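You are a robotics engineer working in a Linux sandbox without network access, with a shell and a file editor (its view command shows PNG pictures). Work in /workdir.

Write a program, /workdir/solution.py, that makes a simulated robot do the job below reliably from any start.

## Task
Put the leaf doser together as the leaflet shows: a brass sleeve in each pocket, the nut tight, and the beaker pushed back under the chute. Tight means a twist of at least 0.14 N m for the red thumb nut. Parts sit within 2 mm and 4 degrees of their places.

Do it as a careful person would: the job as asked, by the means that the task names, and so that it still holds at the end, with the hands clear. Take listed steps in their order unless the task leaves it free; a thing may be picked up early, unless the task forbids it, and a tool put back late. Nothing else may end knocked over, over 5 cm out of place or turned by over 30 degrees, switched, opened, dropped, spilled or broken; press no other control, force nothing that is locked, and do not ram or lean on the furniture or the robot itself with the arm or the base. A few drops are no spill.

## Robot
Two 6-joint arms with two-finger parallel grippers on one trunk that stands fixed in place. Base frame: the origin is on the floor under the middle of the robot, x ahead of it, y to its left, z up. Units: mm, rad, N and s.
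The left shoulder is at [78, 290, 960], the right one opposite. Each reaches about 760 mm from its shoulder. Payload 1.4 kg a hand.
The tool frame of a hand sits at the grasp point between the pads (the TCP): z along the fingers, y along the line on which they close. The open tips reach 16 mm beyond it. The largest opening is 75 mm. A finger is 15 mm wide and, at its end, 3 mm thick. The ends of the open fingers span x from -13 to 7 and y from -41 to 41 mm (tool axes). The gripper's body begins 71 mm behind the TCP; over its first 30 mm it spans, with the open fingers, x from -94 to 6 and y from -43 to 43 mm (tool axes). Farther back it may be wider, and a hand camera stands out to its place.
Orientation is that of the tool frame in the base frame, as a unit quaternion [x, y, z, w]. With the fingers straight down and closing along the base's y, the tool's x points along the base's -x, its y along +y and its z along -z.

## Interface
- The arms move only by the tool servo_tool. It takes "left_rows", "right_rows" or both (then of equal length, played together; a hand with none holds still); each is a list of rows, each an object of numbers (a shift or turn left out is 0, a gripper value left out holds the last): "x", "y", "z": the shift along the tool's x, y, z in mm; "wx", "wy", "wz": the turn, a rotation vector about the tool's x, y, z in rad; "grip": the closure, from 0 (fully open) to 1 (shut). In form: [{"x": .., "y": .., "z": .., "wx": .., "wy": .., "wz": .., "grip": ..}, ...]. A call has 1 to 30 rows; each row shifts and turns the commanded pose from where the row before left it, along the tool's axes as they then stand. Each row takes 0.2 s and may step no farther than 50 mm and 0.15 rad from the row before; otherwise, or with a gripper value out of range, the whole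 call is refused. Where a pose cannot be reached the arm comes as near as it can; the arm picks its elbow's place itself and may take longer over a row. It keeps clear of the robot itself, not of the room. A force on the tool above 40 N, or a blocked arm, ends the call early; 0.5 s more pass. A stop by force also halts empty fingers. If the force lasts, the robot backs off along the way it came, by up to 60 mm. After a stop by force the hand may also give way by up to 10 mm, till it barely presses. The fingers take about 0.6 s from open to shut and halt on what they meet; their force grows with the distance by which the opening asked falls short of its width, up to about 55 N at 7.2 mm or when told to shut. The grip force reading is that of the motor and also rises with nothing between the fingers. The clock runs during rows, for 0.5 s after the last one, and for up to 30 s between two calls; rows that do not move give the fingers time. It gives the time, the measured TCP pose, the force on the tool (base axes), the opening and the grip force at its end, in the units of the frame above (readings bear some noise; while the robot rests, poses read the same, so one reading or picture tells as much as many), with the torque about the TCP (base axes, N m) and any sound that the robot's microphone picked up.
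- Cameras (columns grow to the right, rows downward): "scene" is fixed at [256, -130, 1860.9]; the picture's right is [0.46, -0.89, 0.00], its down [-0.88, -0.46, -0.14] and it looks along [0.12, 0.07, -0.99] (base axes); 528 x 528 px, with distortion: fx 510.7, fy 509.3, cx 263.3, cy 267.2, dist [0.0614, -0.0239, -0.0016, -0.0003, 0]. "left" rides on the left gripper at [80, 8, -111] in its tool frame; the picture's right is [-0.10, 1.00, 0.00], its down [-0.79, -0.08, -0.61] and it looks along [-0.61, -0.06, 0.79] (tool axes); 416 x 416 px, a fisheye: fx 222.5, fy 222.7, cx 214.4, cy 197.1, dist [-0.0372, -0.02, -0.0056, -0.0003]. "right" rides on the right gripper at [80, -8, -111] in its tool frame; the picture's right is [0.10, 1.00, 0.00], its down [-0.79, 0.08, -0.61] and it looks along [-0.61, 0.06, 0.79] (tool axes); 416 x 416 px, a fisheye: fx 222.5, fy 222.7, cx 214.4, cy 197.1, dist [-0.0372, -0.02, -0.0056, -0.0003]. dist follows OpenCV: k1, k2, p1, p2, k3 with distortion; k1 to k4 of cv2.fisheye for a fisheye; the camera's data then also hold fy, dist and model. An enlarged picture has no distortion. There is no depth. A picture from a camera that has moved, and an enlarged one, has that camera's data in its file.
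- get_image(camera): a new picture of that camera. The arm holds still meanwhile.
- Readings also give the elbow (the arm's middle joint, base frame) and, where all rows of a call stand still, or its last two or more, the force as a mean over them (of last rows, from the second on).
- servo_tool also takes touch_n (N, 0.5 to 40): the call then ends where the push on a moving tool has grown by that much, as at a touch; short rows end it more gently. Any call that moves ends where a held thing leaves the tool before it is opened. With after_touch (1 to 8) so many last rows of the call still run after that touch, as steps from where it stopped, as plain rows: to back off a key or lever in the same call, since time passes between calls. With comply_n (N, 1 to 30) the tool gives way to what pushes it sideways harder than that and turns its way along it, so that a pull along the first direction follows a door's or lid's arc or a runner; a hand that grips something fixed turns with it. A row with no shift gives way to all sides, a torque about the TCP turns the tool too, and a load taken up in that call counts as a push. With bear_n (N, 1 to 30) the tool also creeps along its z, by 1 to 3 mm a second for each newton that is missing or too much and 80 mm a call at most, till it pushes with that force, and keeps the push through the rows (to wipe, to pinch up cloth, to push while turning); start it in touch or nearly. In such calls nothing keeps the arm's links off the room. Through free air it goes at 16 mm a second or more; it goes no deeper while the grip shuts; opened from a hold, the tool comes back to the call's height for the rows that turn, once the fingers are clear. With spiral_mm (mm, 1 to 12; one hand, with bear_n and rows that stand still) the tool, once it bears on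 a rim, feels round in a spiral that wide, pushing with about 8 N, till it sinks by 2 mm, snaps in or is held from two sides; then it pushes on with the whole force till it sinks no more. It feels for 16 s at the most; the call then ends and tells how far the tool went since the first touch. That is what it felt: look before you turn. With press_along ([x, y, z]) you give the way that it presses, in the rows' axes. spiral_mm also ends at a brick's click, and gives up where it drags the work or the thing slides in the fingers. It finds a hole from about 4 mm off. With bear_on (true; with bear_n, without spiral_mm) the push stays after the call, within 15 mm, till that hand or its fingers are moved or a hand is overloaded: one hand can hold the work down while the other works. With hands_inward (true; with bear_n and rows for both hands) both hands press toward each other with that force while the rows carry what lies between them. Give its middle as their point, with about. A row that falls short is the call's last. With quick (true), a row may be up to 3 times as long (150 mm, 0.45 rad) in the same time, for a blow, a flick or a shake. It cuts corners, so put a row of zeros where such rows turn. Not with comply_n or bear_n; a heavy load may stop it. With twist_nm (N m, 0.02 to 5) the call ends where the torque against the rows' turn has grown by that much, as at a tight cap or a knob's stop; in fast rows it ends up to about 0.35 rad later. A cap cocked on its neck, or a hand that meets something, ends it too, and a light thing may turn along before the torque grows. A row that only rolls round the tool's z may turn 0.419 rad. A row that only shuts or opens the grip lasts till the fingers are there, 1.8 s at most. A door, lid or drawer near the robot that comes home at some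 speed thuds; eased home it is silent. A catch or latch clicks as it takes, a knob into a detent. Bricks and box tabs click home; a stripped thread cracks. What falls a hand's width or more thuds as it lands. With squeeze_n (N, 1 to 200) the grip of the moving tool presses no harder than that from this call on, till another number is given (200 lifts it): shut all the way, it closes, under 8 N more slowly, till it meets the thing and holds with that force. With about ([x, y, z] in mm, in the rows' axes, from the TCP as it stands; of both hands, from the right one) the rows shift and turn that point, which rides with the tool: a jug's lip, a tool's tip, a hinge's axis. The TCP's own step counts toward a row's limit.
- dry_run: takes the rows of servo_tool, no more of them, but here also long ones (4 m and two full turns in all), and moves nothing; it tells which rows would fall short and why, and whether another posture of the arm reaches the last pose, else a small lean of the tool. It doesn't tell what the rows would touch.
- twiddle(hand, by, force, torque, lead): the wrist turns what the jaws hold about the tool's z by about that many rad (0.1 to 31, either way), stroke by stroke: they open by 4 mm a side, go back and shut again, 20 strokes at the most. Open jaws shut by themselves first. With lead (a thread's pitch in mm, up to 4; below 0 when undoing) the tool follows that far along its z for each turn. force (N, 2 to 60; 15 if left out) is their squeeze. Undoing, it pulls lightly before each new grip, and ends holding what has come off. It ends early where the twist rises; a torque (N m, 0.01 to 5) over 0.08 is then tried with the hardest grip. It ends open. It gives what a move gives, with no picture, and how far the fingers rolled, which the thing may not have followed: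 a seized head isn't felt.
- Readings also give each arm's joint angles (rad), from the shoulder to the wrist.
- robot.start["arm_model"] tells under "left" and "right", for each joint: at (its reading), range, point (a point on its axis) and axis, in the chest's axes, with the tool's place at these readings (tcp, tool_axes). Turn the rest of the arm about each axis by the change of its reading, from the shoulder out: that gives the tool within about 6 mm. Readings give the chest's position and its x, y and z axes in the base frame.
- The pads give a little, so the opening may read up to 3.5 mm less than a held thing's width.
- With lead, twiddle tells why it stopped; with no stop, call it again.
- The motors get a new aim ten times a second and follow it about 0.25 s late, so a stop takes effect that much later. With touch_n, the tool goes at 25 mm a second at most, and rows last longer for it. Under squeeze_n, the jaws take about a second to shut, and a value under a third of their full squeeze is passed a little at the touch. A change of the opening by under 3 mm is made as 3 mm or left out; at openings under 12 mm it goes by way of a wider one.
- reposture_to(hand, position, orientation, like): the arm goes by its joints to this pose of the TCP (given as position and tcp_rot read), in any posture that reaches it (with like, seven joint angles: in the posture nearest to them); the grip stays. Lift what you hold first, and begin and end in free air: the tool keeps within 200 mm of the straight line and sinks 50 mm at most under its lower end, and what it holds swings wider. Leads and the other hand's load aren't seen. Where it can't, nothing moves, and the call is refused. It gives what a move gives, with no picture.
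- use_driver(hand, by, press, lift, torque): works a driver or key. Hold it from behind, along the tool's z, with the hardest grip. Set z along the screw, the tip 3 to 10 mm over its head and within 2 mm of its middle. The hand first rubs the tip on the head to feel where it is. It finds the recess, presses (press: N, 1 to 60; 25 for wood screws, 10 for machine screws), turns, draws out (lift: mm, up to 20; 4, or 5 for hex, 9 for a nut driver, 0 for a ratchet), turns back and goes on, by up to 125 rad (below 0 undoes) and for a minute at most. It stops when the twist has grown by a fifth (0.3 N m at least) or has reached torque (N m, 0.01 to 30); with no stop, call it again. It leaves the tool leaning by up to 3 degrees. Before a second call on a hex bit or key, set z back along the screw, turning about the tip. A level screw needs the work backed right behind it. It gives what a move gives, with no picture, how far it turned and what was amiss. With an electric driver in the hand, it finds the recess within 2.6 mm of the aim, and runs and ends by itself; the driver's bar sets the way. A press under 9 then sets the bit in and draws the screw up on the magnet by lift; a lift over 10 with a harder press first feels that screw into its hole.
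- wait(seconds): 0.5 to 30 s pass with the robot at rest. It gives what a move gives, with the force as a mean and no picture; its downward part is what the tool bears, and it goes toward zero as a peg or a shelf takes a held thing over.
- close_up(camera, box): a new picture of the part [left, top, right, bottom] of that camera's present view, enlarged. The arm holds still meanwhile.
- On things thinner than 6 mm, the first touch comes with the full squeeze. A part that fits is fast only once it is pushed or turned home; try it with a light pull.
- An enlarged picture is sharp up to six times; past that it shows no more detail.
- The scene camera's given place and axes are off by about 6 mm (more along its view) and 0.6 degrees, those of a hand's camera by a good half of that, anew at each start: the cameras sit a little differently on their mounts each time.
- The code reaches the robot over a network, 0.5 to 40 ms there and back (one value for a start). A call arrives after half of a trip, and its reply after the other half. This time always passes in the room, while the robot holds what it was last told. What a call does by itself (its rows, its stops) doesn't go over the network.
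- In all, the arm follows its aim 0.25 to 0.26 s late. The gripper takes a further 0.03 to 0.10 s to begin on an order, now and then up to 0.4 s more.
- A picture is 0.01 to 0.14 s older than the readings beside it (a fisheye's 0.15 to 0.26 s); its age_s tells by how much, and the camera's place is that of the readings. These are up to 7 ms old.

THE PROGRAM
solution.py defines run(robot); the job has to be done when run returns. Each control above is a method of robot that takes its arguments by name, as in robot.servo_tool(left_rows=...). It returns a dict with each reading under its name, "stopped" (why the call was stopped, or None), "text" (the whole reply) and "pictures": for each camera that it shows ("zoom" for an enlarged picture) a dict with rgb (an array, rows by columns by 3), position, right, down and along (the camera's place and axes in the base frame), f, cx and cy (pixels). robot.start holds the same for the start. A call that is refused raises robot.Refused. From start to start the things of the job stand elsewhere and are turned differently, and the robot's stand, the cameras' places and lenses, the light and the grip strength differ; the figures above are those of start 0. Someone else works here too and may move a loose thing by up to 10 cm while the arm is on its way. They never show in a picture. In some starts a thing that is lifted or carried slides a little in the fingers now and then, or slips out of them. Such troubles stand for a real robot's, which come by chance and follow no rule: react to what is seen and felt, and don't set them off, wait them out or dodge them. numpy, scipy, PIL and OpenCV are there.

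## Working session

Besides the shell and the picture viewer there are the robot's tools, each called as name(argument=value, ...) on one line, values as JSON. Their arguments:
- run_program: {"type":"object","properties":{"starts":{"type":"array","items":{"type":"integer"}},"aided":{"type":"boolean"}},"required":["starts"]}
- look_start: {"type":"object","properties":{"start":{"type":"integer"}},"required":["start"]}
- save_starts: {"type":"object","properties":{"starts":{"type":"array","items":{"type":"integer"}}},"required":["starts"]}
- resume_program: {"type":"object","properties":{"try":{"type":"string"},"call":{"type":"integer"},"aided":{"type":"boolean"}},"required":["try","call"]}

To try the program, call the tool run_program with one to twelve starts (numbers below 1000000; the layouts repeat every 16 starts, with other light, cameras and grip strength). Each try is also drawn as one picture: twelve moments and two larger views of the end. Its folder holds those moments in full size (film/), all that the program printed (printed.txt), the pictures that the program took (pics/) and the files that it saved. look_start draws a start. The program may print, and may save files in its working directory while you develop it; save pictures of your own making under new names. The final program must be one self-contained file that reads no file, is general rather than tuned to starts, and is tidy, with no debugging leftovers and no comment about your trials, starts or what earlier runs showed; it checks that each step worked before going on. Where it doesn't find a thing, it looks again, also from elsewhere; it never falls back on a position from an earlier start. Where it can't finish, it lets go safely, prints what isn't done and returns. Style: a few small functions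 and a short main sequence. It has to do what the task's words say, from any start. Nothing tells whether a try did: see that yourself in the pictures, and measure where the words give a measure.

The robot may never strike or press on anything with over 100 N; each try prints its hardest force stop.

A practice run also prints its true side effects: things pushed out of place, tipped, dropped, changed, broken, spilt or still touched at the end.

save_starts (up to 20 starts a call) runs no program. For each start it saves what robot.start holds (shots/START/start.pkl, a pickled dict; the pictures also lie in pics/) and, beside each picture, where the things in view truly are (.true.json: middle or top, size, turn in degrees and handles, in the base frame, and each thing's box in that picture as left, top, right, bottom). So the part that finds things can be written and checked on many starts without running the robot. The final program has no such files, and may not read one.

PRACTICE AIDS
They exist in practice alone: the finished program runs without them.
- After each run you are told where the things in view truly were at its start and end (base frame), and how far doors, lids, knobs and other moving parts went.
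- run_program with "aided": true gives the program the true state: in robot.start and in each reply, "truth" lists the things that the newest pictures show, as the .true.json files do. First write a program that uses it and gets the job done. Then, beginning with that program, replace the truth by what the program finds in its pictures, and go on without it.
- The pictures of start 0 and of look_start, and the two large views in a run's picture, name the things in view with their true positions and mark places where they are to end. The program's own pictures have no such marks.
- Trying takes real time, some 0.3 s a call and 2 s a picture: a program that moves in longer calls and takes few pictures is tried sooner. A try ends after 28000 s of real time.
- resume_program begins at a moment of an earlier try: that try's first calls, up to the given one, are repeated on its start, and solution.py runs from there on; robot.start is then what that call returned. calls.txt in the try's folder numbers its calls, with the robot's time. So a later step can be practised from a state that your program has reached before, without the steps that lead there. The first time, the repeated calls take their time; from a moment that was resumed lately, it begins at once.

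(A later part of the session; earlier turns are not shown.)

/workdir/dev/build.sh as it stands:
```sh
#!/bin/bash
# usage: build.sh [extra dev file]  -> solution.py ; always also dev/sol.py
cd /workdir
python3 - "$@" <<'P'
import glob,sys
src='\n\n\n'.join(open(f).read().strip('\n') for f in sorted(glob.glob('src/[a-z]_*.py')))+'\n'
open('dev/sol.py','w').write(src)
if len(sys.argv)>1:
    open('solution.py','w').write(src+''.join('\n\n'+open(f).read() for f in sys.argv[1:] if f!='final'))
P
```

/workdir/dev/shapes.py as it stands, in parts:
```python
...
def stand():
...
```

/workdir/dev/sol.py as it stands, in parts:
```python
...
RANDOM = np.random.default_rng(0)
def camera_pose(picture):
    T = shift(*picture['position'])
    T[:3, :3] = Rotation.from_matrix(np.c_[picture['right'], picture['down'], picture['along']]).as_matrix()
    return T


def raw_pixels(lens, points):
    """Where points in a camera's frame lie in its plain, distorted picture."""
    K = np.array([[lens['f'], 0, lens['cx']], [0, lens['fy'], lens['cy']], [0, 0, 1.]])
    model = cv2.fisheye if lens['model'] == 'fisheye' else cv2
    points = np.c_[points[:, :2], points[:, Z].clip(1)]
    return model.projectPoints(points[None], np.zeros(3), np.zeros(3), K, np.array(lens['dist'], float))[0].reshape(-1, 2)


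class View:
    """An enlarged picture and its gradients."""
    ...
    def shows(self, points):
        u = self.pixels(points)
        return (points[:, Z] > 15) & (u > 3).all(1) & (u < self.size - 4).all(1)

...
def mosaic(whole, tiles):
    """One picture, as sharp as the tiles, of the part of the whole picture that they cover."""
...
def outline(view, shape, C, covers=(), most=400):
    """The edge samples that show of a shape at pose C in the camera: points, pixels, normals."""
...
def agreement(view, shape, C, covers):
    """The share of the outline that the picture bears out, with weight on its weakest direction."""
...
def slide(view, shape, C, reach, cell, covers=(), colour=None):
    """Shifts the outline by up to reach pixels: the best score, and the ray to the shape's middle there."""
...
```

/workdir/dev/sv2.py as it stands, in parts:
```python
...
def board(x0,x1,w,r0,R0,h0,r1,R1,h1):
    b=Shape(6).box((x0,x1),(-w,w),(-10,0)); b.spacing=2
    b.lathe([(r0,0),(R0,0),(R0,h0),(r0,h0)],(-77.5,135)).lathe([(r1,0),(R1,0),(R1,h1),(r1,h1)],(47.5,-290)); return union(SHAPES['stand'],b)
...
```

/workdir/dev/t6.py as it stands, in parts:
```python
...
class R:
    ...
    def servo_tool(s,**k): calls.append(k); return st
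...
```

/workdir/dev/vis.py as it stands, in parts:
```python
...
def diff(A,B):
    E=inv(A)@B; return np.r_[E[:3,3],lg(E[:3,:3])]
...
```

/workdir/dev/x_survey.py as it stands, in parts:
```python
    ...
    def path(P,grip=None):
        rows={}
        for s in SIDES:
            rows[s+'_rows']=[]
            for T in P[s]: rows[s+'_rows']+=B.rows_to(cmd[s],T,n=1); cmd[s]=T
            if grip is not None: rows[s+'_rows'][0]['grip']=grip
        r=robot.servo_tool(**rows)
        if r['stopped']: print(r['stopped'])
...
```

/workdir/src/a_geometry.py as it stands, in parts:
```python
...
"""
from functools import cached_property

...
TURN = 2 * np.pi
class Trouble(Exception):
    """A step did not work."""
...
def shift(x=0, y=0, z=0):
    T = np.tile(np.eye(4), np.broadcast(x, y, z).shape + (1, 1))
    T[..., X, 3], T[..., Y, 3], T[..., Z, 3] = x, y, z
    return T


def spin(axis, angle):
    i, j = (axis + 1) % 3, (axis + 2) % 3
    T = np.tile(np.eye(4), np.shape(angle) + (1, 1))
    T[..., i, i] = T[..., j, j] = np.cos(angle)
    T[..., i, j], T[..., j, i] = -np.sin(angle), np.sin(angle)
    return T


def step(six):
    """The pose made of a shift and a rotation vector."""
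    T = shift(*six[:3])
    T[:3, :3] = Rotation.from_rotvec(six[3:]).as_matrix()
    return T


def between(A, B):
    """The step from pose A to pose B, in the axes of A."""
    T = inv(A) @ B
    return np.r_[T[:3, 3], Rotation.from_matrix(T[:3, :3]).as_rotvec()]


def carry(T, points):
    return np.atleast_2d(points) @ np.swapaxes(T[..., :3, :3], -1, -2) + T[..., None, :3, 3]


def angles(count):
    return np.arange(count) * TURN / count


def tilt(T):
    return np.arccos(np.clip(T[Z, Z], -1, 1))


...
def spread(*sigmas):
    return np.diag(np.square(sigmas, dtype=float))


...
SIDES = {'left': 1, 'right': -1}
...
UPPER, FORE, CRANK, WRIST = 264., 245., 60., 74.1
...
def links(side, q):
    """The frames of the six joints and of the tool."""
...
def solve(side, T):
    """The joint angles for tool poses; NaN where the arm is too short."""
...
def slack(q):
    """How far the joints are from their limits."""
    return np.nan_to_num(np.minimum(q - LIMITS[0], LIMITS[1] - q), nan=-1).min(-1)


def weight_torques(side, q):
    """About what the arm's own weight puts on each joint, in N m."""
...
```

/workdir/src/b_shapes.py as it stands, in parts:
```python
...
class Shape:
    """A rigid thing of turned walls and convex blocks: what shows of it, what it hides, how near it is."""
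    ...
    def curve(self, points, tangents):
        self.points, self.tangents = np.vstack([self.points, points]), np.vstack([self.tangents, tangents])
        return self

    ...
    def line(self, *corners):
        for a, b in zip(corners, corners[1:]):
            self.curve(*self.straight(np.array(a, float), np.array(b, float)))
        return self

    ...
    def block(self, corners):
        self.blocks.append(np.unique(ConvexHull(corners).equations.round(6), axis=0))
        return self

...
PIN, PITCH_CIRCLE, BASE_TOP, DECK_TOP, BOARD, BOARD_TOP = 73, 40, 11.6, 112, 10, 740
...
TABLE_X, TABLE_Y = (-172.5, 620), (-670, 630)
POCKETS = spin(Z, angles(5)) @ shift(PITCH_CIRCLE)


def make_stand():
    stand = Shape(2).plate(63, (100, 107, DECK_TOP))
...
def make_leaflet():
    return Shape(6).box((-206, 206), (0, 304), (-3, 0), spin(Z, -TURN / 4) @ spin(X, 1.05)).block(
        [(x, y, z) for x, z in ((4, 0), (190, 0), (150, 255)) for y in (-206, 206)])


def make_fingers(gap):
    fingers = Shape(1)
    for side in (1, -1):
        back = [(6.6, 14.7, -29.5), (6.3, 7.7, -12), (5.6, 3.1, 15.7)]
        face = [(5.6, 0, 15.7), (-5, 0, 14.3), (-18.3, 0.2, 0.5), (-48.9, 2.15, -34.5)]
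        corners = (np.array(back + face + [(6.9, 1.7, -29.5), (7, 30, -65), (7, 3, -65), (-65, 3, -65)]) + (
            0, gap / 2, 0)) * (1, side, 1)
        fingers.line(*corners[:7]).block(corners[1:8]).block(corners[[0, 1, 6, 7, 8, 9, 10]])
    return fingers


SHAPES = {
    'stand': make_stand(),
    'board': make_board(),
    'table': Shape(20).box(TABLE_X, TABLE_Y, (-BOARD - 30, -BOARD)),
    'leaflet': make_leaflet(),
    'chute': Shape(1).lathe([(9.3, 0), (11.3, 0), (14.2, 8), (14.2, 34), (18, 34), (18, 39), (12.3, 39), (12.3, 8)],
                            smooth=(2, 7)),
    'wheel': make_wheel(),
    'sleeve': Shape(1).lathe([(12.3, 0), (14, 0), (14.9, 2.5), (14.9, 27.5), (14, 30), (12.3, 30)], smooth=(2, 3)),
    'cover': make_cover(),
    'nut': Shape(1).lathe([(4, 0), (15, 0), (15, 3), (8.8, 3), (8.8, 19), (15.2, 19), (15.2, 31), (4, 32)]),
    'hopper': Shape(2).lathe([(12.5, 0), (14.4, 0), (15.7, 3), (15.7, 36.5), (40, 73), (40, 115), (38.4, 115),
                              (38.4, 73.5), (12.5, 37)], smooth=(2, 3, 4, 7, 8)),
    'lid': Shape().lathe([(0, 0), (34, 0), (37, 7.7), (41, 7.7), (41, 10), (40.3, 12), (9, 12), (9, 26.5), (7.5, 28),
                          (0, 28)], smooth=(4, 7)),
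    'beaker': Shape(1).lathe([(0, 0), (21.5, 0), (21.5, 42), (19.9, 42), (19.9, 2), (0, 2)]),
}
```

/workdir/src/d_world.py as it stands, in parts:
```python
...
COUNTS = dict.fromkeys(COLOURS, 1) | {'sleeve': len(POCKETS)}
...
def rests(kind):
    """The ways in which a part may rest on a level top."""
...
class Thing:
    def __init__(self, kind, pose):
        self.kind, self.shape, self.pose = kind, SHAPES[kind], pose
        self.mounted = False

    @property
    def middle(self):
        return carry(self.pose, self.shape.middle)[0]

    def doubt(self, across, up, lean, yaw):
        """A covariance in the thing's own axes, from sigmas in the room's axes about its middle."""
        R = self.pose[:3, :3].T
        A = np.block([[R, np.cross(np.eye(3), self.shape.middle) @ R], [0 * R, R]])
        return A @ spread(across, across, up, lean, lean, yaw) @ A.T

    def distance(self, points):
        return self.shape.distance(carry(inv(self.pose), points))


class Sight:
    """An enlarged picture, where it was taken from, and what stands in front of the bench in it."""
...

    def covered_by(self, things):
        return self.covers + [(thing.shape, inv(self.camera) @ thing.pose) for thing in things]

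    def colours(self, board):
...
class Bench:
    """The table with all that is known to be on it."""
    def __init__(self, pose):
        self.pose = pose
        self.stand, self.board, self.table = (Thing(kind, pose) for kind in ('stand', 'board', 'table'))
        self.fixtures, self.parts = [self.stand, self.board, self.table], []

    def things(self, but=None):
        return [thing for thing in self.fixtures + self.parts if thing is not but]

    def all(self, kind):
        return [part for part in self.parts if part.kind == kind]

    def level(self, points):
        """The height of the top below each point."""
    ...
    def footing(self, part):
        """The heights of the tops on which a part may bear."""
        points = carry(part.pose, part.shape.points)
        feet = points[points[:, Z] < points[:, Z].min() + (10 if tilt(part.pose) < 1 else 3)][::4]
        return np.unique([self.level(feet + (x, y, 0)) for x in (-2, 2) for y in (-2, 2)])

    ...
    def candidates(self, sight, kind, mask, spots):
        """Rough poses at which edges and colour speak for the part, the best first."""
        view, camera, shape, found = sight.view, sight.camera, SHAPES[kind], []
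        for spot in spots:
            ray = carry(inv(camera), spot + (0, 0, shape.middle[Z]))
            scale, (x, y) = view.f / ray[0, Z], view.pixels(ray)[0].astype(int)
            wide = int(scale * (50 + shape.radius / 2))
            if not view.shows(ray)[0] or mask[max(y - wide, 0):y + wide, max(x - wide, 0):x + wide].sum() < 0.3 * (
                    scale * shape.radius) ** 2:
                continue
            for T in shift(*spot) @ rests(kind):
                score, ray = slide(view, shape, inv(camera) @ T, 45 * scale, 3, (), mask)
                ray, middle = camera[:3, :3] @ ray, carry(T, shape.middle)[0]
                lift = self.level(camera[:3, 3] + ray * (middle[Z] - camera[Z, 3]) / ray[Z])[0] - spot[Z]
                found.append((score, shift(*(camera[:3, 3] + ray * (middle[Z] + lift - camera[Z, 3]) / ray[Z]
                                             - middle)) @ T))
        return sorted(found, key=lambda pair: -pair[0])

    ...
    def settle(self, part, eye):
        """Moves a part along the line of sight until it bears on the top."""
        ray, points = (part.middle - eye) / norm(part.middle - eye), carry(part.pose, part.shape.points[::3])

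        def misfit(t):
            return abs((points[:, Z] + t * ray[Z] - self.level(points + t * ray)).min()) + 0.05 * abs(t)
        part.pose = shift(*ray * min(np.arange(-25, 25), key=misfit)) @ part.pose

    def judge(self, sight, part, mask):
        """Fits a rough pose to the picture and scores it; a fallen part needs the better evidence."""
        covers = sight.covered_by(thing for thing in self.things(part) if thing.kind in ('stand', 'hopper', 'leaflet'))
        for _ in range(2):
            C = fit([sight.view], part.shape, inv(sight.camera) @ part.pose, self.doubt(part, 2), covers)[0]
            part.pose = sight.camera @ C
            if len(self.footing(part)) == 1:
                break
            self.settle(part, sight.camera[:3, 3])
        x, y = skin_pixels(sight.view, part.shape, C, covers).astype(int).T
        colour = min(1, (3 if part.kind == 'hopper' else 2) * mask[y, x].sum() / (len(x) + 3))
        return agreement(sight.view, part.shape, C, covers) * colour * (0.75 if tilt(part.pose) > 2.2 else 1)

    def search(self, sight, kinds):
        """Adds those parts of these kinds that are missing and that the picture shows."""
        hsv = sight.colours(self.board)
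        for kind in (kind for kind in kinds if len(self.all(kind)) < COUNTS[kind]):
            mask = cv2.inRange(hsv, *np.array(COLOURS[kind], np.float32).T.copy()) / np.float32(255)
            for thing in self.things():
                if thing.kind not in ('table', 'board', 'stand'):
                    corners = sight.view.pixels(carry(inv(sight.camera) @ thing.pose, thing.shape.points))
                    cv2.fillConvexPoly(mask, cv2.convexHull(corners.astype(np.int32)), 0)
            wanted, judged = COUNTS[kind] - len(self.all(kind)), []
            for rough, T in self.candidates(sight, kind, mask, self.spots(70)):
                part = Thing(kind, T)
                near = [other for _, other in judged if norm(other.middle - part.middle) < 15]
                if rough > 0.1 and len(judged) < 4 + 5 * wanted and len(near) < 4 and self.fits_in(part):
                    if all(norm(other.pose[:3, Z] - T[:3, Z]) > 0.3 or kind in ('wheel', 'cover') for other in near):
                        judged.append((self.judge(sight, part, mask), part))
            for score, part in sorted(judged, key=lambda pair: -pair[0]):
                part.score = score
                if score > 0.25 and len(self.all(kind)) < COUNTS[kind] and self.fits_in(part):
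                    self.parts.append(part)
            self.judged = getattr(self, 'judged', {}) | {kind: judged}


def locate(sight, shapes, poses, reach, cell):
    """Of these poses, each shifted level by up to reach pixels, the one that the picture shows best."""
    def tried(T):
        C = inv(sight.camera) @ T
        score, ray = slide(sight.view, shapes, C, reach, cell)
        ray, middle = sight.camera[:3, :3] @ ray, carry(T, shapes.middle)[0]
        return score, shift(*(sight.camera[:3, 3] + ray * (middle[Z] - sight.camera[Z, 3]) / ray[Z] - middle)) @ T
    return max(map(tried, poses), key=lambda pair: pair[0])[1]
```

```bash
cd /workdir; python3 - <<'E'
import re
p='src/b_shapes.py'; s=open(p).read()
a=s.index('def make_fingers'); b=s.index('SHAPES = {')
s=s[:a]+'''def make_fingers(gap):
    fingers = Shape(1)
    for side in (1, -1):
        corners = (FINGER + (0, gap / 2, 0)) * (1, side, 1)
        fingers.line(*corners[:7]).block(corners[1:8]).block(corners[[0, 1, 6, 7, 8, 9, 10]])
    return fingers


def make_hand(side):
    """Spheres round hand and camera, margins included: x, y, z, radius, and the shift in y for each mm of gap."""
    finger = Shape(7).line(*FINGER[[8, 0, 1, 2, 4, 5, 6, 10]]).line(*FINGER[[3, 7, 9]]).line(*FINGER[[0, 6]]).points
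    spheres = [(x, way * y, z, 1 + max(0, -z / 15), way / 2) for x, y, z in [*finger, *FINGER] for way in (1, -1)]
    spheres += [(x, y, z, 13, 0) for x in (-86, -58, -30, -2) for y in (-35, 0, 35) for z in (-79, -95)]
    spheres += [(-44, 0, z, 40, 0) for z in (-115, -140, -166)] + [(x, 0, -135, 18, 0) for x in (5, 30, 55)]
    return np.array(spheres + [(89, 8 * side, -123, 29, 0)])


def union(*shapes):
    whole = Shape(shapes[0].spacing)
    for shape in shapes:
        whole.curve(shape.points, shape.tangents)
        whole.walls, whole.holes = whole.walls + shape.walls, whole.holes + shape.holes
        whole.blocks, whole.solids = whole.blocks + shape.blocks, whole.solids + shape.solids
    return whole


'''+s[b:]
s=s.replace('''POCKETS = spin(Z, angles(5)) @ shift(PITCH_CIRCLE)
''','''POCKETS = spin(Z, angles(5)) @ shift(PITCH_CIRCLE)
FINGER = np.array([(6.6, 14.7, -29.5), (6.3, 7.7, -12), (5.6, 3.1, 15.7), (5.6, 0, 15.7), (-5, 0, 14.3),
                   (-18.3, 0.2, 0.5), (-48.9, 2.15, -34.5), (6.9, 1.7, -29.5), (7, 30, -65), (7, 3, -65), (-65, 3, -65)])
''')
s=s.replace('''    'leaflet': make_leaflet(),
''','''    'leaflet': make_leaflet(),
    'robot': Shape(50).box((-150, 105), (-420, 420), (0, 900)).box((-150, 80), (-130, 130), (900, 1500)),
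''')
s+='''SHAPES['stand and board'] = union(SHAPES['stand'], SHAPES['board'])
'''
open(p,'w').write(s)

p='src/d_world.py'; s=open(p).read()
s=s.replace('''        self.fixtures, self.parts = [self.stand, self.board, self.table], []
''','''        self.fixtures, self.parts = [self.stand, self.board, self.table, Thing('robot', np.eye(4))], []
''')
s=s.replace('''    def distance(self, points):
        return self.shape.distance(carry(inv(self.pose), points))
''','''    @property
    def points(self):
        return carry(self.pose, self.shape.points)

    def distance(self, points):
        return self.shape.distance(carry(inv(self.pose), points))
''')
s=s.replace("points = carry(part.pose, part.shape.points)\n        feet","points = part.points\n        feet")
s=s.replace("carry(part.pose, part.shape.points[::3])","part.points[::3]")
s=s.replace('''    def covered_by(self, things):
        return self.covers + [(thing.shape, inv(self.camera) @ thing.pose) for thing in things]
''','''    def covered_by(self, things, target):
        """The shapes, with their poses in the camera, that may hide some of the target."""
        def in_front(thing):
            a, b = thing.middle - self.camera[:3, 3], target.middle - self.camera[:3, 3]
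            aside = norm(a - b * np.clip(a @ b / (b @ b), 0, 1))
            return thing.kind not in ('table', 'board', 'robot') and aside < thing.shape.radius + target.shape.radius
        return self.covers + [(thing.shape, inv(self.camera) @ thing.pose) for thing in things
                              if thing is not target and thing.kind not in target.kind and in_front(thing)]
''')
s=s.replace("covers = sight.covered_by(thing for thing in self.things(part) if thing.kind in ('stand', 'hopper', 'leaflet'))","covers = sight.covered_by(self.things(), part)")
s=s.replace("if thing.kind not in ('table', 'board', 'stand'):","if thing.kind not in ('table', 'board', 'stand', 'robot'):")
s=s.replace('''    def search(self, sight, kinds):
        """Adds those parts of these kinds that are missing and that the picture shows."""
        hsv = sight.colours(self.board)
        for kind in (kind for kind in kinds if len(self.all(kind)) < COUNTS[kind]):
''','''    def missing(self):
        return [kind for kind in COUNTS if len(self.all(kind)) < COUNTS[kind]]

    def search(self, sight):
        """Adds the missing parts that the picture shows."""
        hsv = sight.colours(self.board)
        for kind in self.missing():
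''')
s=s.replace("if score > 0.25 and","if score > 0.36 and")
s=s.replace("def locate(sight, shapes, poses","def locate(sight, shape, poses").replace("slide(sight.view, shapes, C","slide(sight.view, shape, C").replace("carry(T, shapes.middle)","carry(T, shape.middle)")
open(p,'w').write(s)
E
cat > src/e_arm.py <<'E'
# ---------------------------------------------------------------- the arms

READY, PARKED = np.array([0.2, -0.3, 1.7, 1.2, 0, 0]), np.array([1.8, -0.4, 1.9, 1.3, 0, 0])
FULL_GAP = 75
LAG = np.array([4.5, 14, 7, 8, 9, 6.5]) / 1000
# The readings' errors: offset, give under weight and scale of each joint, then the shifts of shoulder and tool.
ERROR_DOUBT = spread(.015, .035, .05, .035, .03, .03, 0, .002, .005, .01, .01, .006, *[.01] * 6, 12, 12, 3, 2, 2, 3)
ERROR_DRIFT = np.array([.002, .003, .004, .005, .005, .005])


class Arm:
    """One arm: its moves, and what it has learned of its own errors."""

    def __init__(self, robot, name):
        self.robot, self.name, self.side = robot, name, SIDES[name]
        self.lens, self.hand = robot.start['pictures'][name], make_hand(SIDES[name])
        self.note(robot.start)
        self.aim = links(self.side, self.q)[-1]
        self.mount = inv(self.aim) @ camera_pose(self.lens)
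        self.errors, self.doubt, self.lags = np.zeros(len(ERROR_DOUBT)), ERROR_DOUBT.copy(), np.array([-LAG, LAG])
        self.held, self.grasp = None, None

    def note(self, reply):
        q = np.array(reply[self.name + '_joint angles'])[[0, 1, 3, 4, 5, 6]] - (0, 0, 0, 0, TURN / 4, 0)
        self.q, self.gap = q * (-self.side, 1, 1, 1, self.side, -self.side), reply[self.name + '_finger_gap']
        self.reply = reply

    def misreading(self, q, errors):
        return errors[..., :6] + errors[..., 6:12] * weight_torques(self.side, q) + errors[..., 12:18] * (
            q - (0, 0.5, 1.5, 0.6, 0, 0))

    def tool_at(self, q, errors=None):
        """Where the tool truly is at these joint readings."""
        e = self.errors if errors is None else errors
        return shift(*e.T[18:21]) @ links(self.side, q + self.misreading(q, e))[-1] @ shift(*e.T[21:])

    def joints_for(self, T):
        """The joint readings at which the tool is truly at T."""
        q = solve(self.side, shift(*-self.errors[18:21]) @ T @ shift(*-self.errors[21:]))
        return q - self.misreading(q - self.errors[:6], self.errors)

    @property
    def tool(self):
        return self.tool_at(self.q)

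    @property
    def camera(self):
        return self.tool @ self.mount

    def clearances(self, q, gap, things, load=None):
        """For each posture, how far each sphere of hand, forearm and load is from the things."""
        frames, tool = links(self.side, q), self.tool_at(q)
        hand = self.hand[:, :3] + np.multiply.outer(gap, np.outer(self.hand[:, 4], (0, 1, 0)))
        forearm = carry(frames[2], [(x, 0, CRANK) for x in (120, 180, FORE)])
        points = np.concatenate([carry(tool, hand), forearm] + ([] if load is None else [carry(tool, load)]), 1)
        nearest = np.full(points.shape[:2], 100.)
        for thing in things:
            near = ((points - thing.middle) ** 2).sum(2) < (thing.shape.radius + 90) ** 2
            nearest[near] = np.minimum(nearest[near], thing.distance(points[near]))
        nearest[:, :len(self.hand) + 3] -= np.r_[self.hand[:, 3], 48, 48, 48]
        return nearest

    def drive(self, aims, gap=None, **options):
        """Plays one row for each set of joint aims; tells why it was stopped, if it was."""
        rows = []
        for T in links(self.side, aims)[-1]:
            six = between(self.aim, T)
            six = np.r_[six[:3].round(1), six[3:].round(3)]
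            self.aim = self.aim @ step(six)
            rows.append(dict(zip(('x', 'y', 'z', 'wx', 'wy', 'wz'), six.tolist())))
        if gap is not None:
            rows[0]['grip'] = round(1 - min(gap / FULL_GAP, 1), 3)
        before = self.q
        for first in range(0, len(rows), 30):
            self.note(self.robot.servo_tool(**{self.name + '_rows': rows[first:first + 30]}, **options))
            if self.reply['stopped']:
                self.aim = links(self.side, self.q)[-1]
                break
        self.doubt[:6, :6] += np.diag(ERROR_DRIFT ** 2 * (abs(self.q - before) + 0.1))
        return self.reply['stopped']

    def follow(self, aims, gap=None, **options):
        """Drives through the aims in steps that a row allows, and comes to rest."""
        aims = np.vstack([solve(self.side, self.aim), aims])
        if not np.isfinite(aims).all():
            raise Trouble('out of reach')
        tools, rows = links(self.side, aims)[-1], []
        for a, b, A, B in zip(aims, aims[1:], tools, tools[1:]):
            six = between(A, B)
            rows += list(np.linspace(a, b, 2 + int(max(norm(six[:3]) / 32, norm(six[3:]) / 0.1, abs(b - a).max() / 0.12)))[1:])
        stopped = self.drive(np.array(rows + rows[-1:] * 2), gap, **options)
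        if stopped:
            raise Trouble(stopped)

    def set_gap(self, gap, **options):
        self.follow([solve(self.side, self.aim)] * 4, gap, **options)

    def ahead(self, q, ways):
        """The aims that bring joints which slide in these directions to q."""
        return q + np.where(ways > 0, self.lags[1], self.lags[0])

    def shift_by(self, offset, pace=8):
        """Moves the tool along a straight line."""
        q = self.joints_for(shift(*np.outer(offset, np.linspace(0, 1, 2 + int(norm(offset) / pace)))) @ self.tool)
        moving = abs(q[-1] - q[0]) > 0.003
        self.follow(np.where(moving, self.ahead(q[1:], np.diff(q, axis=0)), solve(self.side, self.aim)))

    def approach(self, goal, back, free=True):
        """Comes to a tool pose from goal + back with every joint sliding, so that their lag is known."""
        q = self.joints_for(shift(*np.outer(back, np.linspace(1, 0, 2 + int(norm(back) / 7)))) @ goal)
        ways = np.where(np.gradient(q, axis=0) < -1e-4, -1, 1)
        run_up = ways[0] * (0.015 - (q[3] - q[0]) * ways[0]).clip(0)
        aims = self.ahead(q, ways) - np.outer(np.maximum(0, 1 - np.arange(len(q)) / 3), run_up)
        start = self.ahead(q[0], -ways[0]) - run_up
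        self.follow(np.vstack([np.linspace(solve(self.side, self.aim), q[0], 4)[1:], start, start, aims]))
        if free:
            self.lags[(ways[-1] + 1) // 2, range(6)] += 0.4 * (q[-1] - self.q).clip(-0.03, 0.03)

    def travel(self, end, things, gap=None):
        """Goes to a posture by the shortest of several arcs that keeps clear of the things."""
        load = None if self.held is None else carry(self.grasp, self.held.shape.points[::15])
        best = (np.inf, None)
        for out, into in product((0, 0.12, 0.3, 0.55, 1), repeat=2):
            corners = np.array([self.q, self.q, end, end])
            corners[1:3, 1:4] += [[out], [into]] * (READY[1:4] - corners[1:3, 1:4])
            q = np.vstack([np.linspace(a, b, 2 + int(abs(b - a).max() / 0.04)) for a, b in zip(corners, corners[1:])])
            room = self.clearances(q, max(self.gap, gap or 0), [t for t in things if t is not self.held], load).min(1)
            steps = abs(np.diff(q, axis=0)).max(1)
            if room.min() > min(5, room[0] - 1, room[-1] - 1):
                best = min(best, (steps @ (1 + ((40 - room[1:]).clip(0) / 12) ** 2), corners[1:]), key=lambda b: b[0])
        if best[1] is None:
            raise Trouble('no free way')
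        self.follow(best[1], gap)

    def park(self):
        for q in (np.r_[self.q[0], READY[1:4], self.q[4:]], READY, PARKED):
            self.follow([q * (self.side if q is READY or q is PARKED else 1, 1, 1, 1, 1, 1)])

    def look(self, points, margin=10):
        """An enlarged picture that holds the points, and a margin in mm round them."""
        points = carry(inv(self.camera), points)
        u, size = raw_pixels(self.lens, points), np.array(self.lens['rgb'].shape[1::-1])
        side = np.clip(np.ptp(u, axis=0).max() + 2 * margin * self.lens['f'] / np.median(norm(points, axis=1)), 70, 300)
        corner = np.clip((u.min(0) + u.max(0) - side) / 2, 0, size - side)
        box = np.r_[corner, corner + side].astype(int).tolist()
        return View(self.robot.close_up(camera=self.name, box=box)['pictures']['zoom'])

    def sight(self, view):
        return Sight(view, self.camera, [(make_fingers(self.gap), inv(self.mount))])

    def find_fingers(self):
        """Learns from the open fingers where the camera sits on the hand."""
        fingers, doubt = make_fingers(self.gap), spread(2.5, 2.5, 2.5, .006, .006, .006)
        self.mount = inv(fit([self.look(self.tool[:3, 3], 48)], fingers, inv(self.mount), doubt)[0])

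    def measure(self, views, thing, doubt, things, least=0.3):
        """Fits a thing to pictures just taken, and shares the surprise between the thing and the arm's errors."""
        prior, covers = inv(self.camera) @ thing.pose, self.sight(views[0]).covered_by(things, thing)
        nudged = self.tool_at(self.q, self.errors + 1e-4 * np.eye(len(self.errors))) @ self.mount
        A = np.array([between(prior, inv(T) @ thing.pose) for T in nudged]).T * 1e4
        S = A @ self.doubt @ A.T + doubt
        C, H, _ = fit(views, thing.shape, prior, S, covers)
        if agreement(views[0], thing.shape, C, covers) < least:
            return False
        gain = self.doubt @ A.T @ inv(S)
        self.errors = self.errors + gain @ between(prior, C)
        self.doubt = self.doubt - gain @ (S - inv(inv(S) + H)) @ gain.T
        if thing.kind in COUNTS:
            thing.pose = self.camera @ C
        return True

    def measure_grasp(self, views, things, sigmas):
        """Finds how the held part lies between the fingers."""
        self.held.pose = self.tool @ self.grasp
        prior, covers = inv(self.mount) @ self.grasp, self.sight(views[0]).covered_by(things, self.held)
        pivot = self.grasp[:3, :3].T
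        A = np.block([[pivot, np.cross(np.eye(3), carry(inv(self.grasp), PAD)[0]) @ pivot], [0 * pivot, pivot]])
        C = fit(views, self.held.shape, prior, A @ spread(*sigmas) @ A.T, covers)[0]
        if agreement(views[0], self.held.shape, C, covers) < 0.3:
            return False
        self.grasp = self.mount @ C
        self.held.pose = self.tool @ self.grasp
        return True
E
sed -i 's/^from functools import cached_property/from functools import cached_property\nfrom itertools import product/' src/a_geometry.py
cat > src/f_plan.py <<'E'
# ---------------------------------------------------------------- planning

PAD = np.array([-1.5, 0, 8])
DOWN = spin(Y, np.pi)
# Where a part is held: x and y of the spot, the height of the fingers' lowest point, the width, the pitches (degrees).
HOLDS = {
    'sleeve': [(0, 0, 13, 29.8, range(-130, 131, 10))],
    'chute': [(0, 0, 27.5, 36, range(-130, 131, 10))],
    'wheel': [(0, 0, 32, 24, range(0, 61, 6))],
    'cover': [(PITCH_CIRCLE, 0, 15, 40, range(0, 61, 6))],
    'nut': [(0, 0, 17, 30.4, range(-130, 131, 10))],
    'hopper': [(0, 39.2, 98, 3, range(-60, 66, 6)), (0, -39.2, 98, 3, range(-60, 66, 6)),
               (0, 0, 14, 31.4, [*range(-120, -59, 10), *range(80, 121, 10)])],
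    'lid': [(0, 0, 15, 18, range(-30, 76, 5))],
    'beaker': [(0, 0, 24, 43, range(-130, 131, 10))],
}
# How far above its seat a part first meets the doser, and where it is let go.
DEPTHS = {'chute': (39, 13), 'wheel': (55, 0), 'sleeve': (30, 19), 'cover': (25, 0), 'nut': (12, 10),
          'hopper': (16, 3), 'lid': (8, 0), 'beaker': (0, 0)}
BACK_OFF = 42


def symmetries(kind):
    turns = spin(Z, angles({'cover': 1, 'wheel': 5}.get(kind, 36)))
    return np.concatenate([turns, turns @ shift(z=30) @ spin(X, np.pi)]) if kind == 'sleeve' else turns


def grasps(kind):
    """The tool's poses on a part, the gap at which to come, and how awkward each is."""
    found = []
    for x, y, foot, width, pitches in HOLDS[kind]:
        for pitch, yaw in product(np.radians(pitches), {'cover': angles(36), 'wheel': angles(35)[:7]}.get(kind, [0])):
            z = foot + 7.7 * abs(np.cos(pitch)) + 7.1 * abs(np.sin(pitch))
            T = shift(x, y, z) @ spin(Z, yaw) @ spin(Y, -pitch) @ DOWN @ shift(*-PAD)
            found.append((T, min(width + 22, FULL_GAP), (pitch - 0.3) ** 2))
    return (np.array(column) for column in zip(*found))


def way_back(kind, T):
    """The line along which the hand comes to a part and leaves it."""
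    return -BACK_OFF * T[..., :3, Z] if kind == 'hopper' else np.zeros_like(T[..., :3, Z]) + (0, 0, BACK_OFF)


def effort(arm, tools, gaps, backs, things):
    """What it costs to work at each tool pose and to come there from tool + back; infinite where it can't be done."""
    costs, k = np.zeros(len(tools)), np.arange(len(tools))
    for share in (0, 1, 0.4):
        q = arm.joints_for(shift(*share * backs[k].T) @ tools[k])
        k, q = k[slack(q) > 0.07], q[slack(q) > 0.07]
        room = arm.clearances(q, gaps[k], things)
        costs[k] += 0.4 * np.exp(-slack(q) / 0.15) + 0.5 * np.exp(-room.clip(0) / 5).mean(1) ** 0.5 + 0.5 * np.exp(
            -room[:, arm.hand[:, 3].searchsorted(0):].min(1).clip(0) / 5)
        k = k[room.min(1) > 0]
    return np.where(np.isin(np.arange(len(tools)), k), costs, np.inf)


def options(arms, kind, poses, things, lift=0):
    """For each arm and grasp, the least effort over poses that are alike, and which pose that is."""
    holds, gaps, _ = grasps(kind)
    tools = (poses[:, None] @ holds).reshape(-1, 4, 4)
    backs = way_back(kind, tools) if not lift else np.tile((0, 0, lift), (len(tools), 1))
    costs = np.array([effort(arm, tools, np.tile(gaps, len(poses)), backs, things) for arm in arms])
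    costs = costs.reshape(len(arms), len(poses), -1)
    return costs.min(1), costs.argmin(1)


def stages(arms, bench, part):
    """Free, level places on which the part can be set down in between."""
    spots, found = bench.spots(30), []
    ring = (part.shape.radius + 8) * np.c_[np.cos(angles(12)), np.sin(angles(12)), np.zeros(12)]
    room = np.min([thing.distance(spots + (0, 0, 15)) for thing in bench.things(part) if thing.kind not in ('table', 'board')], 0)
    good = [(bench.level(spot + ring) == spot[Z]).all() and spot[Z] <= BOARD_TOP and bench.level(spot - (50, 0, 0))[0] % 1 == 0
            and bench.board.distance(spot + (0, 0, 60))[0] > 59 for spot in spots] & (room > part.shape.radius + 25)
    spots, room = spots[good], room[good]
    for arm, reach in product(arms, (280, 400, 520)):
        away = norm(spots[:, :2] - (60, 300 * arm.side), axis=1)
        found.append(np.argmin(abs(away - reach) - room.clip(0, 120) + 0.1 * norm(spots - part.middle, axis=1)))
    ways = [T for T in rests(part.kind) if tilt(T) < 2.2]
    return [shift(*spot) @ T for spot in spots[np.unique(found)] for T in ways]


def plan(arms, bench, part, seats):
    """The first leg of the easiest way to a seat: arm, tool pose, gap, and where to set the part down if not there."""
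    kind, others, alike = part.kind, bench.things(part), symmetries(part.kind)
    holds, gaps, awkward = grasps(kind)
    entry, release = DEPTHS[kind]
    start, which = options(arms, kind, part.pose @ alike, bench.things())
    goal = options(arms, kind, shift(z=release) @ seats, others, entry - release + BACK_OFF)[0] + awkward
    first, stage = start + goal, None
    if not np.isfinite(first.min()):
        places = stages(arms, bench, part)
        middle = np.array([options(arms, kind, T @ alike, others + [Thing(kind, T)])[0] for T in places])
        last = (middle + goal).min((1, 2))
        last = np.minimum(last, [2 + ((one + middle).min((1, 2)) + last).min() for one in middle])
        best = np.argmin((start + middle).min((1, 2)) + last)
        first, stage = start + middle[best] + last[best], places[best]
    if not np.isfinite(first.min()):
        raise Trouble(f'no way to take the {kind}')
    a, g = np.unravel_index(first.argmin(), first.shape)
    part.pose = part.pose @ alike[which[a, g]]
    return arms[a], holds[g], gaps[g], stage
E
cat > src/g_cell.py <<'E'
# --------------------------------------------------------------- surveying

def scene_view(robot, camera, points):
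    """One sharp picture of the part of the scene that holds the points."""
    lens = robot.start['pictures']['scene']
    size, points = np.array(lens['rgb'].shape[1::-1]), carry(inv(camera), points)
    u, side = raw_pixels(lens, points), int(300 * lens['f'] / np.median(norm(points, axis=1)))
    u = u[(u > 0).all(1) & (u < size).all(1)]
    corners = np.clip(u.min(0) + np.unique((u - u.min(0)) // (side - 6), axis=0) * (side - 6) - 3, 0, size - side)
    boxes = [(0, 0, *size)] + [(*corner, *corner + side) for corner in corners]
    whole, *tiles = (robot.close_up(camera='scene', box=[int(n) for n in box])['pictures']['zoom'] for box in boxes)
    return View(mosaic(whole, tiles))


def work_space(pose):
    return carry(pose, list(product(range(-180, 261, 20), range(-500, 501, 20), (0, 100))))


def find_bench(robot):
    """The bench with its leaflet, and a scene picture whose camera is placed so as to agree with it."""
    lens, shape = robot.start['pictures']['scene'], SHAPES['stand and board']
    camera = camera_pose(lens)
    whole = View(robot.close_up(camera='scene', box=[0, 0, *lens['rgb'].shape[1::-1]])['pictures']['zoom'])
    guesses = shift(*np.array(list(product((470, 600), (-70, 70), [BOARD_TOP]))).T)[:, None] @ spin(Z, np.linspace(-.2, .2, 9))
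    pose = locate(Sight(whole, camera), shape, guesses.reshape(-1, 4, 4), 70, 2)
    view = scene_view(robot, camera, work_space(pose))
    C = fit([view], shape, inv(camera) @ pose, spread(12, 12, 10, .012, .012, .03))[0]
    if agreement(view, shape, C, ()) < 0.3:
        raise Trouble('the stand is not in sight')
    seen = camera @ C
    bench = Bench(shift(*seen[:2, 3], BOARD_TOP) @ spin(Z, np.arctan2(seen[Y, X], seen[X, X])))
    sight = Sight(view, bench.pose @ inv(C))
    guesses = bench.pose @ shift(230, 0, -BOARD) @ spin(Z, np.linspace(-.7, .7, 29))
    bench.fixtures.append(Thing('leaflet', locate(sight, SHAPES['leaflet'], guesses, 260, 8)))
    return bench, sight


def viewpoint(arm, things, spot, distance, avoid=()):
    """A posture from which the hand camera looks down on a spot, unlike those to avoid."""
    q = RANDOM.uniform((-1.2, -0.6, 0.8, -0.3, -1, -1), (1.2, 1.2, 2.4, 1.4, 1, 1), (4000, 6))
    cameras = arm.tool_at(q) @ arm.mount
    rays = spot - cameras[:, :3, 3]
    away = norm(rays, axis=1)
    sideways = norm(rays / away[:, None] - cameras[:, :3, :3] @ (0, -0.2, 1), axis=1)
    costs = 3 * sideways ** 2 + 4 * np.log(away / distance) ** 2 + rays[:, Z] / away
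    costs += sum(np.exp(-norm(q - other, axis=1) ** 2) for other in avoid)
    q = q[np.argsort(costs)[:200]]
    return q[np.argmax(arm.clearances(q, FULL_GAP, things).min(1) > 45)]


def calibrate(arm, bench):
    """Looks at the stand from several postures to learn the arm's errors."""
    target, postures = Thing('stand and board', bench.pose), []
    for distance in (420, 300, 300):
        postures.append(viewpoint(arm, bench.things(), bench.stand.middle, distance, postures))
        arm.travel(postures[-1], bench.things())
        if not arm.measure([arm.look(bench.stand.points, 30)], target, FIXED, bench.things()):
            print(f'the {arm.name} camera did not make out the stand')
    arm.park()


FIXED = spread(.2, .2, .2, .001, .001, .001)
E
cat > dev/hook.py <<'E'
import sys, pickle, os, time; sys.path.insert(0,'/workdir/dev')
np.set_printoptions(precision=1,suppress=True,linewidth=200)
cv2.setNumThreads(1)
class Spy:
    def __init__(s,robot): s.r=robot; s.start=robot.start; s.Refused=robot.Refused; s.n=0; s.log=[]
    def __getattr__(s,name):
        if name.startswith('__'): raise AttributeError(name)
        def f(**kw):
            r=getattr(s.r,name)(**kw); s.n+=1; DEV['n']=s.n
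            s.log.append((s.n,name,kw,{k:v for k,v in r.items() if k not in('pictures','arm_model')}))
            if r.get('stopped'): say('STOP',r['stopped'])
            return r
        return f
DEV=dict(n=0,k=0,out=[],t=time.process_time())
def say(*a):
    with open('log.txt','a') as f: print('%3d'%DEV['n'],*a,file=f)
def six(e): return np.r_[e[:3],np.degrees(e[3:])]
_fit,_agree=fit,agreement
def fit(views,shape,prior,doubt,covers=()):
    r=_fit(views,shape,prior,doubt,covers); DEV['fit']=(views,shape,prior,doubt,covers,r); return r
def shot(tag):
    views,shape,prior,doubt,covers,(C,H,q)=DEV['fit']; a=_agree(views[0],shape,C,covers); DEV['k']+=1
    say('  fit',tag,'%.2f'%a,six(between(prior,C)),'sd',six(np.sqrt(np.diag(doubt))),'->',six(np.sqrt(np.diag(inv(H+inv(doubt))))))
    os.makedirs('fits',exist_ok=True); name='fits/%03d_%03d_%s'%(DEV['n'],DEV['k'],tag.replace(' ','_'))
    v=views[-1]; im=np.clip(v.rgb,0,255).astype(np.uint8).copy()
    for x,y in outline(v,shape,C,covers,200)[1]: cv2.circle(im,(int(x*16),int(y*16)),12,(0,255,0),-1,cv2.LINE_AA,4)
    cv2.putText(im,'%d %s %.2f'%(DEV['n'],tag,a),(4,18),0,.6,(255,255,0),2,cv2.LINE_AA); cv2.imwrite(name+'.jpg',im[...,::-1])
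    names={id(s):k for k,s in SHAPES.items()}
    pickle.dump(dict(views=[dict(jpg=cv2.imencode('.png',np.clip(v.rgb,0,255).astype(np.uint8))[1],f=v.f,cx=v.centre[0],cy=v.centre[1]) for v in views],kind=names.get(id(shape),'fingers'),prior=prior,doubt=doubt,C=C,H=H,covers=[(names.get(id(s),'fingers'),T) for s,T in covers],**DEV.get('arm',{})),open(name+'.pkl','wb'))
def _wrap(name,tag):
    f=getattr(Arm,name)
    def g(self,*a,**k):
        DEV['arm']=dict(side=self.side,q=self.q,gap=self.gap,mount=self.mount,aim=self.aim,held=self.held and self.held.kind)
        r=f(self,*a,**k); shot(self.name[0]+' '+tag(self,*a)); return r
    setattr(Arm,name,g)
_wrap('measure',lambda s,v,t,*a:t.kind[:6]); _wrap('measure_grasp',lambda s,*a:'held '+s.held.kind); _wrap('find_fingers',lambda s:'fingers')
def freeze(obj,path):
    class P(pickle.Pickler):
        def persistent_id(s,o):
            if isinstance(o,Spy): return 'robot'
            if isinstance(o,Shape): return next((k for k,v in SHAPES.items() if v is o),None)
            if isinstance(o,type) and o.__name__ in globals() and globals()[o.__name__] is o: return 'class '+o.__name__
            if isinstance(o,View): return 'view'
    P(open(path,'wb')).dump(obj)
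def thaw(path,robot=None):
    class U(pickle.Unpickler):
        def persistent_load(s,k): return robot if k=='robot' else None if k=='view' else globals()[k[6:]] if k.startswith('class ') else SHAPES[k]
    return U(open(path,'rb')).load()
E
cat > dev/x_cal.py <<'E'
def run(robot):
    robot=Spy(robot); arms=[Arm(robot,n) for n in SIDES]
    for arm in arms:
        arm.follow([READY*(arm.side,1,1,1,1,1)],FULL_GAP); arm.find_fingers(); arm.park()
    bench,sight=find_bench(robot); say('bench',bench.pose[:3,3],np.degrees(bench.pose[1,0]),time.process_time())
    pickle.dump(dict(rgb=np.clip(sight.view.rgb,0,255).astype(np.uint8),f=sight.view.f,cx=sight.view.centre[0],cy=sight.view.centre[1],camera=sight.camera),open('scene.pkl','wb'))
    bench.search(sight); print('missing',bench.missing()); say('searched',time.process_time())
    bench.judged=None
    for arm in arms: calibrate(arm,bench); say(np.degrees(arm.errors[:18]),arm.errors[18:])
    freeze((arms,bench,sight),'state.pkl'); pickle.dump(robot.log,open('log.pkl','wb'))
E
dev/build.sh dev/hook.py dev/x_cal.py; python3 -c "import solution"
```

```text
(no output)
```

```bash
cd /workdir; python3 - <<'E'
p='src/f_plan.py'; s=open(p).read()
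a=s.index("        costs[k] += 0.4"); b=s.index("        k = k[room.min(1) > 0]")
s=s[:a]+"        costs[k] += 0.4 * np.exp(-slack(q) / 0.15) + 0.01 * np.exp(-room.clip(0) / 6) @ (1 + arm.radii)\n"+s[b:]
open(p,'w').write(s)
p='src/e_arm.py'; s=open(p).read()
s=s.replace("""        self.note(robot.start)
""","""        self.radii = np.r_[self.hand[:, 3], [48] * len(FOREARM)]
        self.note(robot.start)
""")
s=s.replace("forearm = carry(frames[2], [(x, 0, CRANK) for x in (120, 180, FORE)])\n        points = np.concatenate([carry(tool, hand), forearm] + ([] if load is None else [carry(tool, load)]), 1)",
"points = np.concatenate([carry(tool, hand), carry(frames[2], FOREARM), carry(tool, load)], 1)")
s=s.replace("def clearances(self, q, gap, things, load=None)","def clearances(self, q, gap, things, load=np.zeros((0, 3)))")
s=s.replace("nearest[:, :len(self.hand) + 3] -= np.r_[self.hand[:, 3], 48, 48, 48]","nearest[:, :len(self.radii)] -= self.radii")
s=s.replace("load = None if self.held is None else","load = np.zeros((0, 3)) if self.held is None else")
s=s.replace("FULL_GAP = 75\n","FULL_GAP = 75\nFOREARM = [(x, 0, CRANK) for x in (120, 180, FORE)]\n")
open(p,'w').write(s)
E
dev/build.sh dev/hook.py dev/x_cal.py; python3 -c "import solution"
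```

```text
(no output)
```

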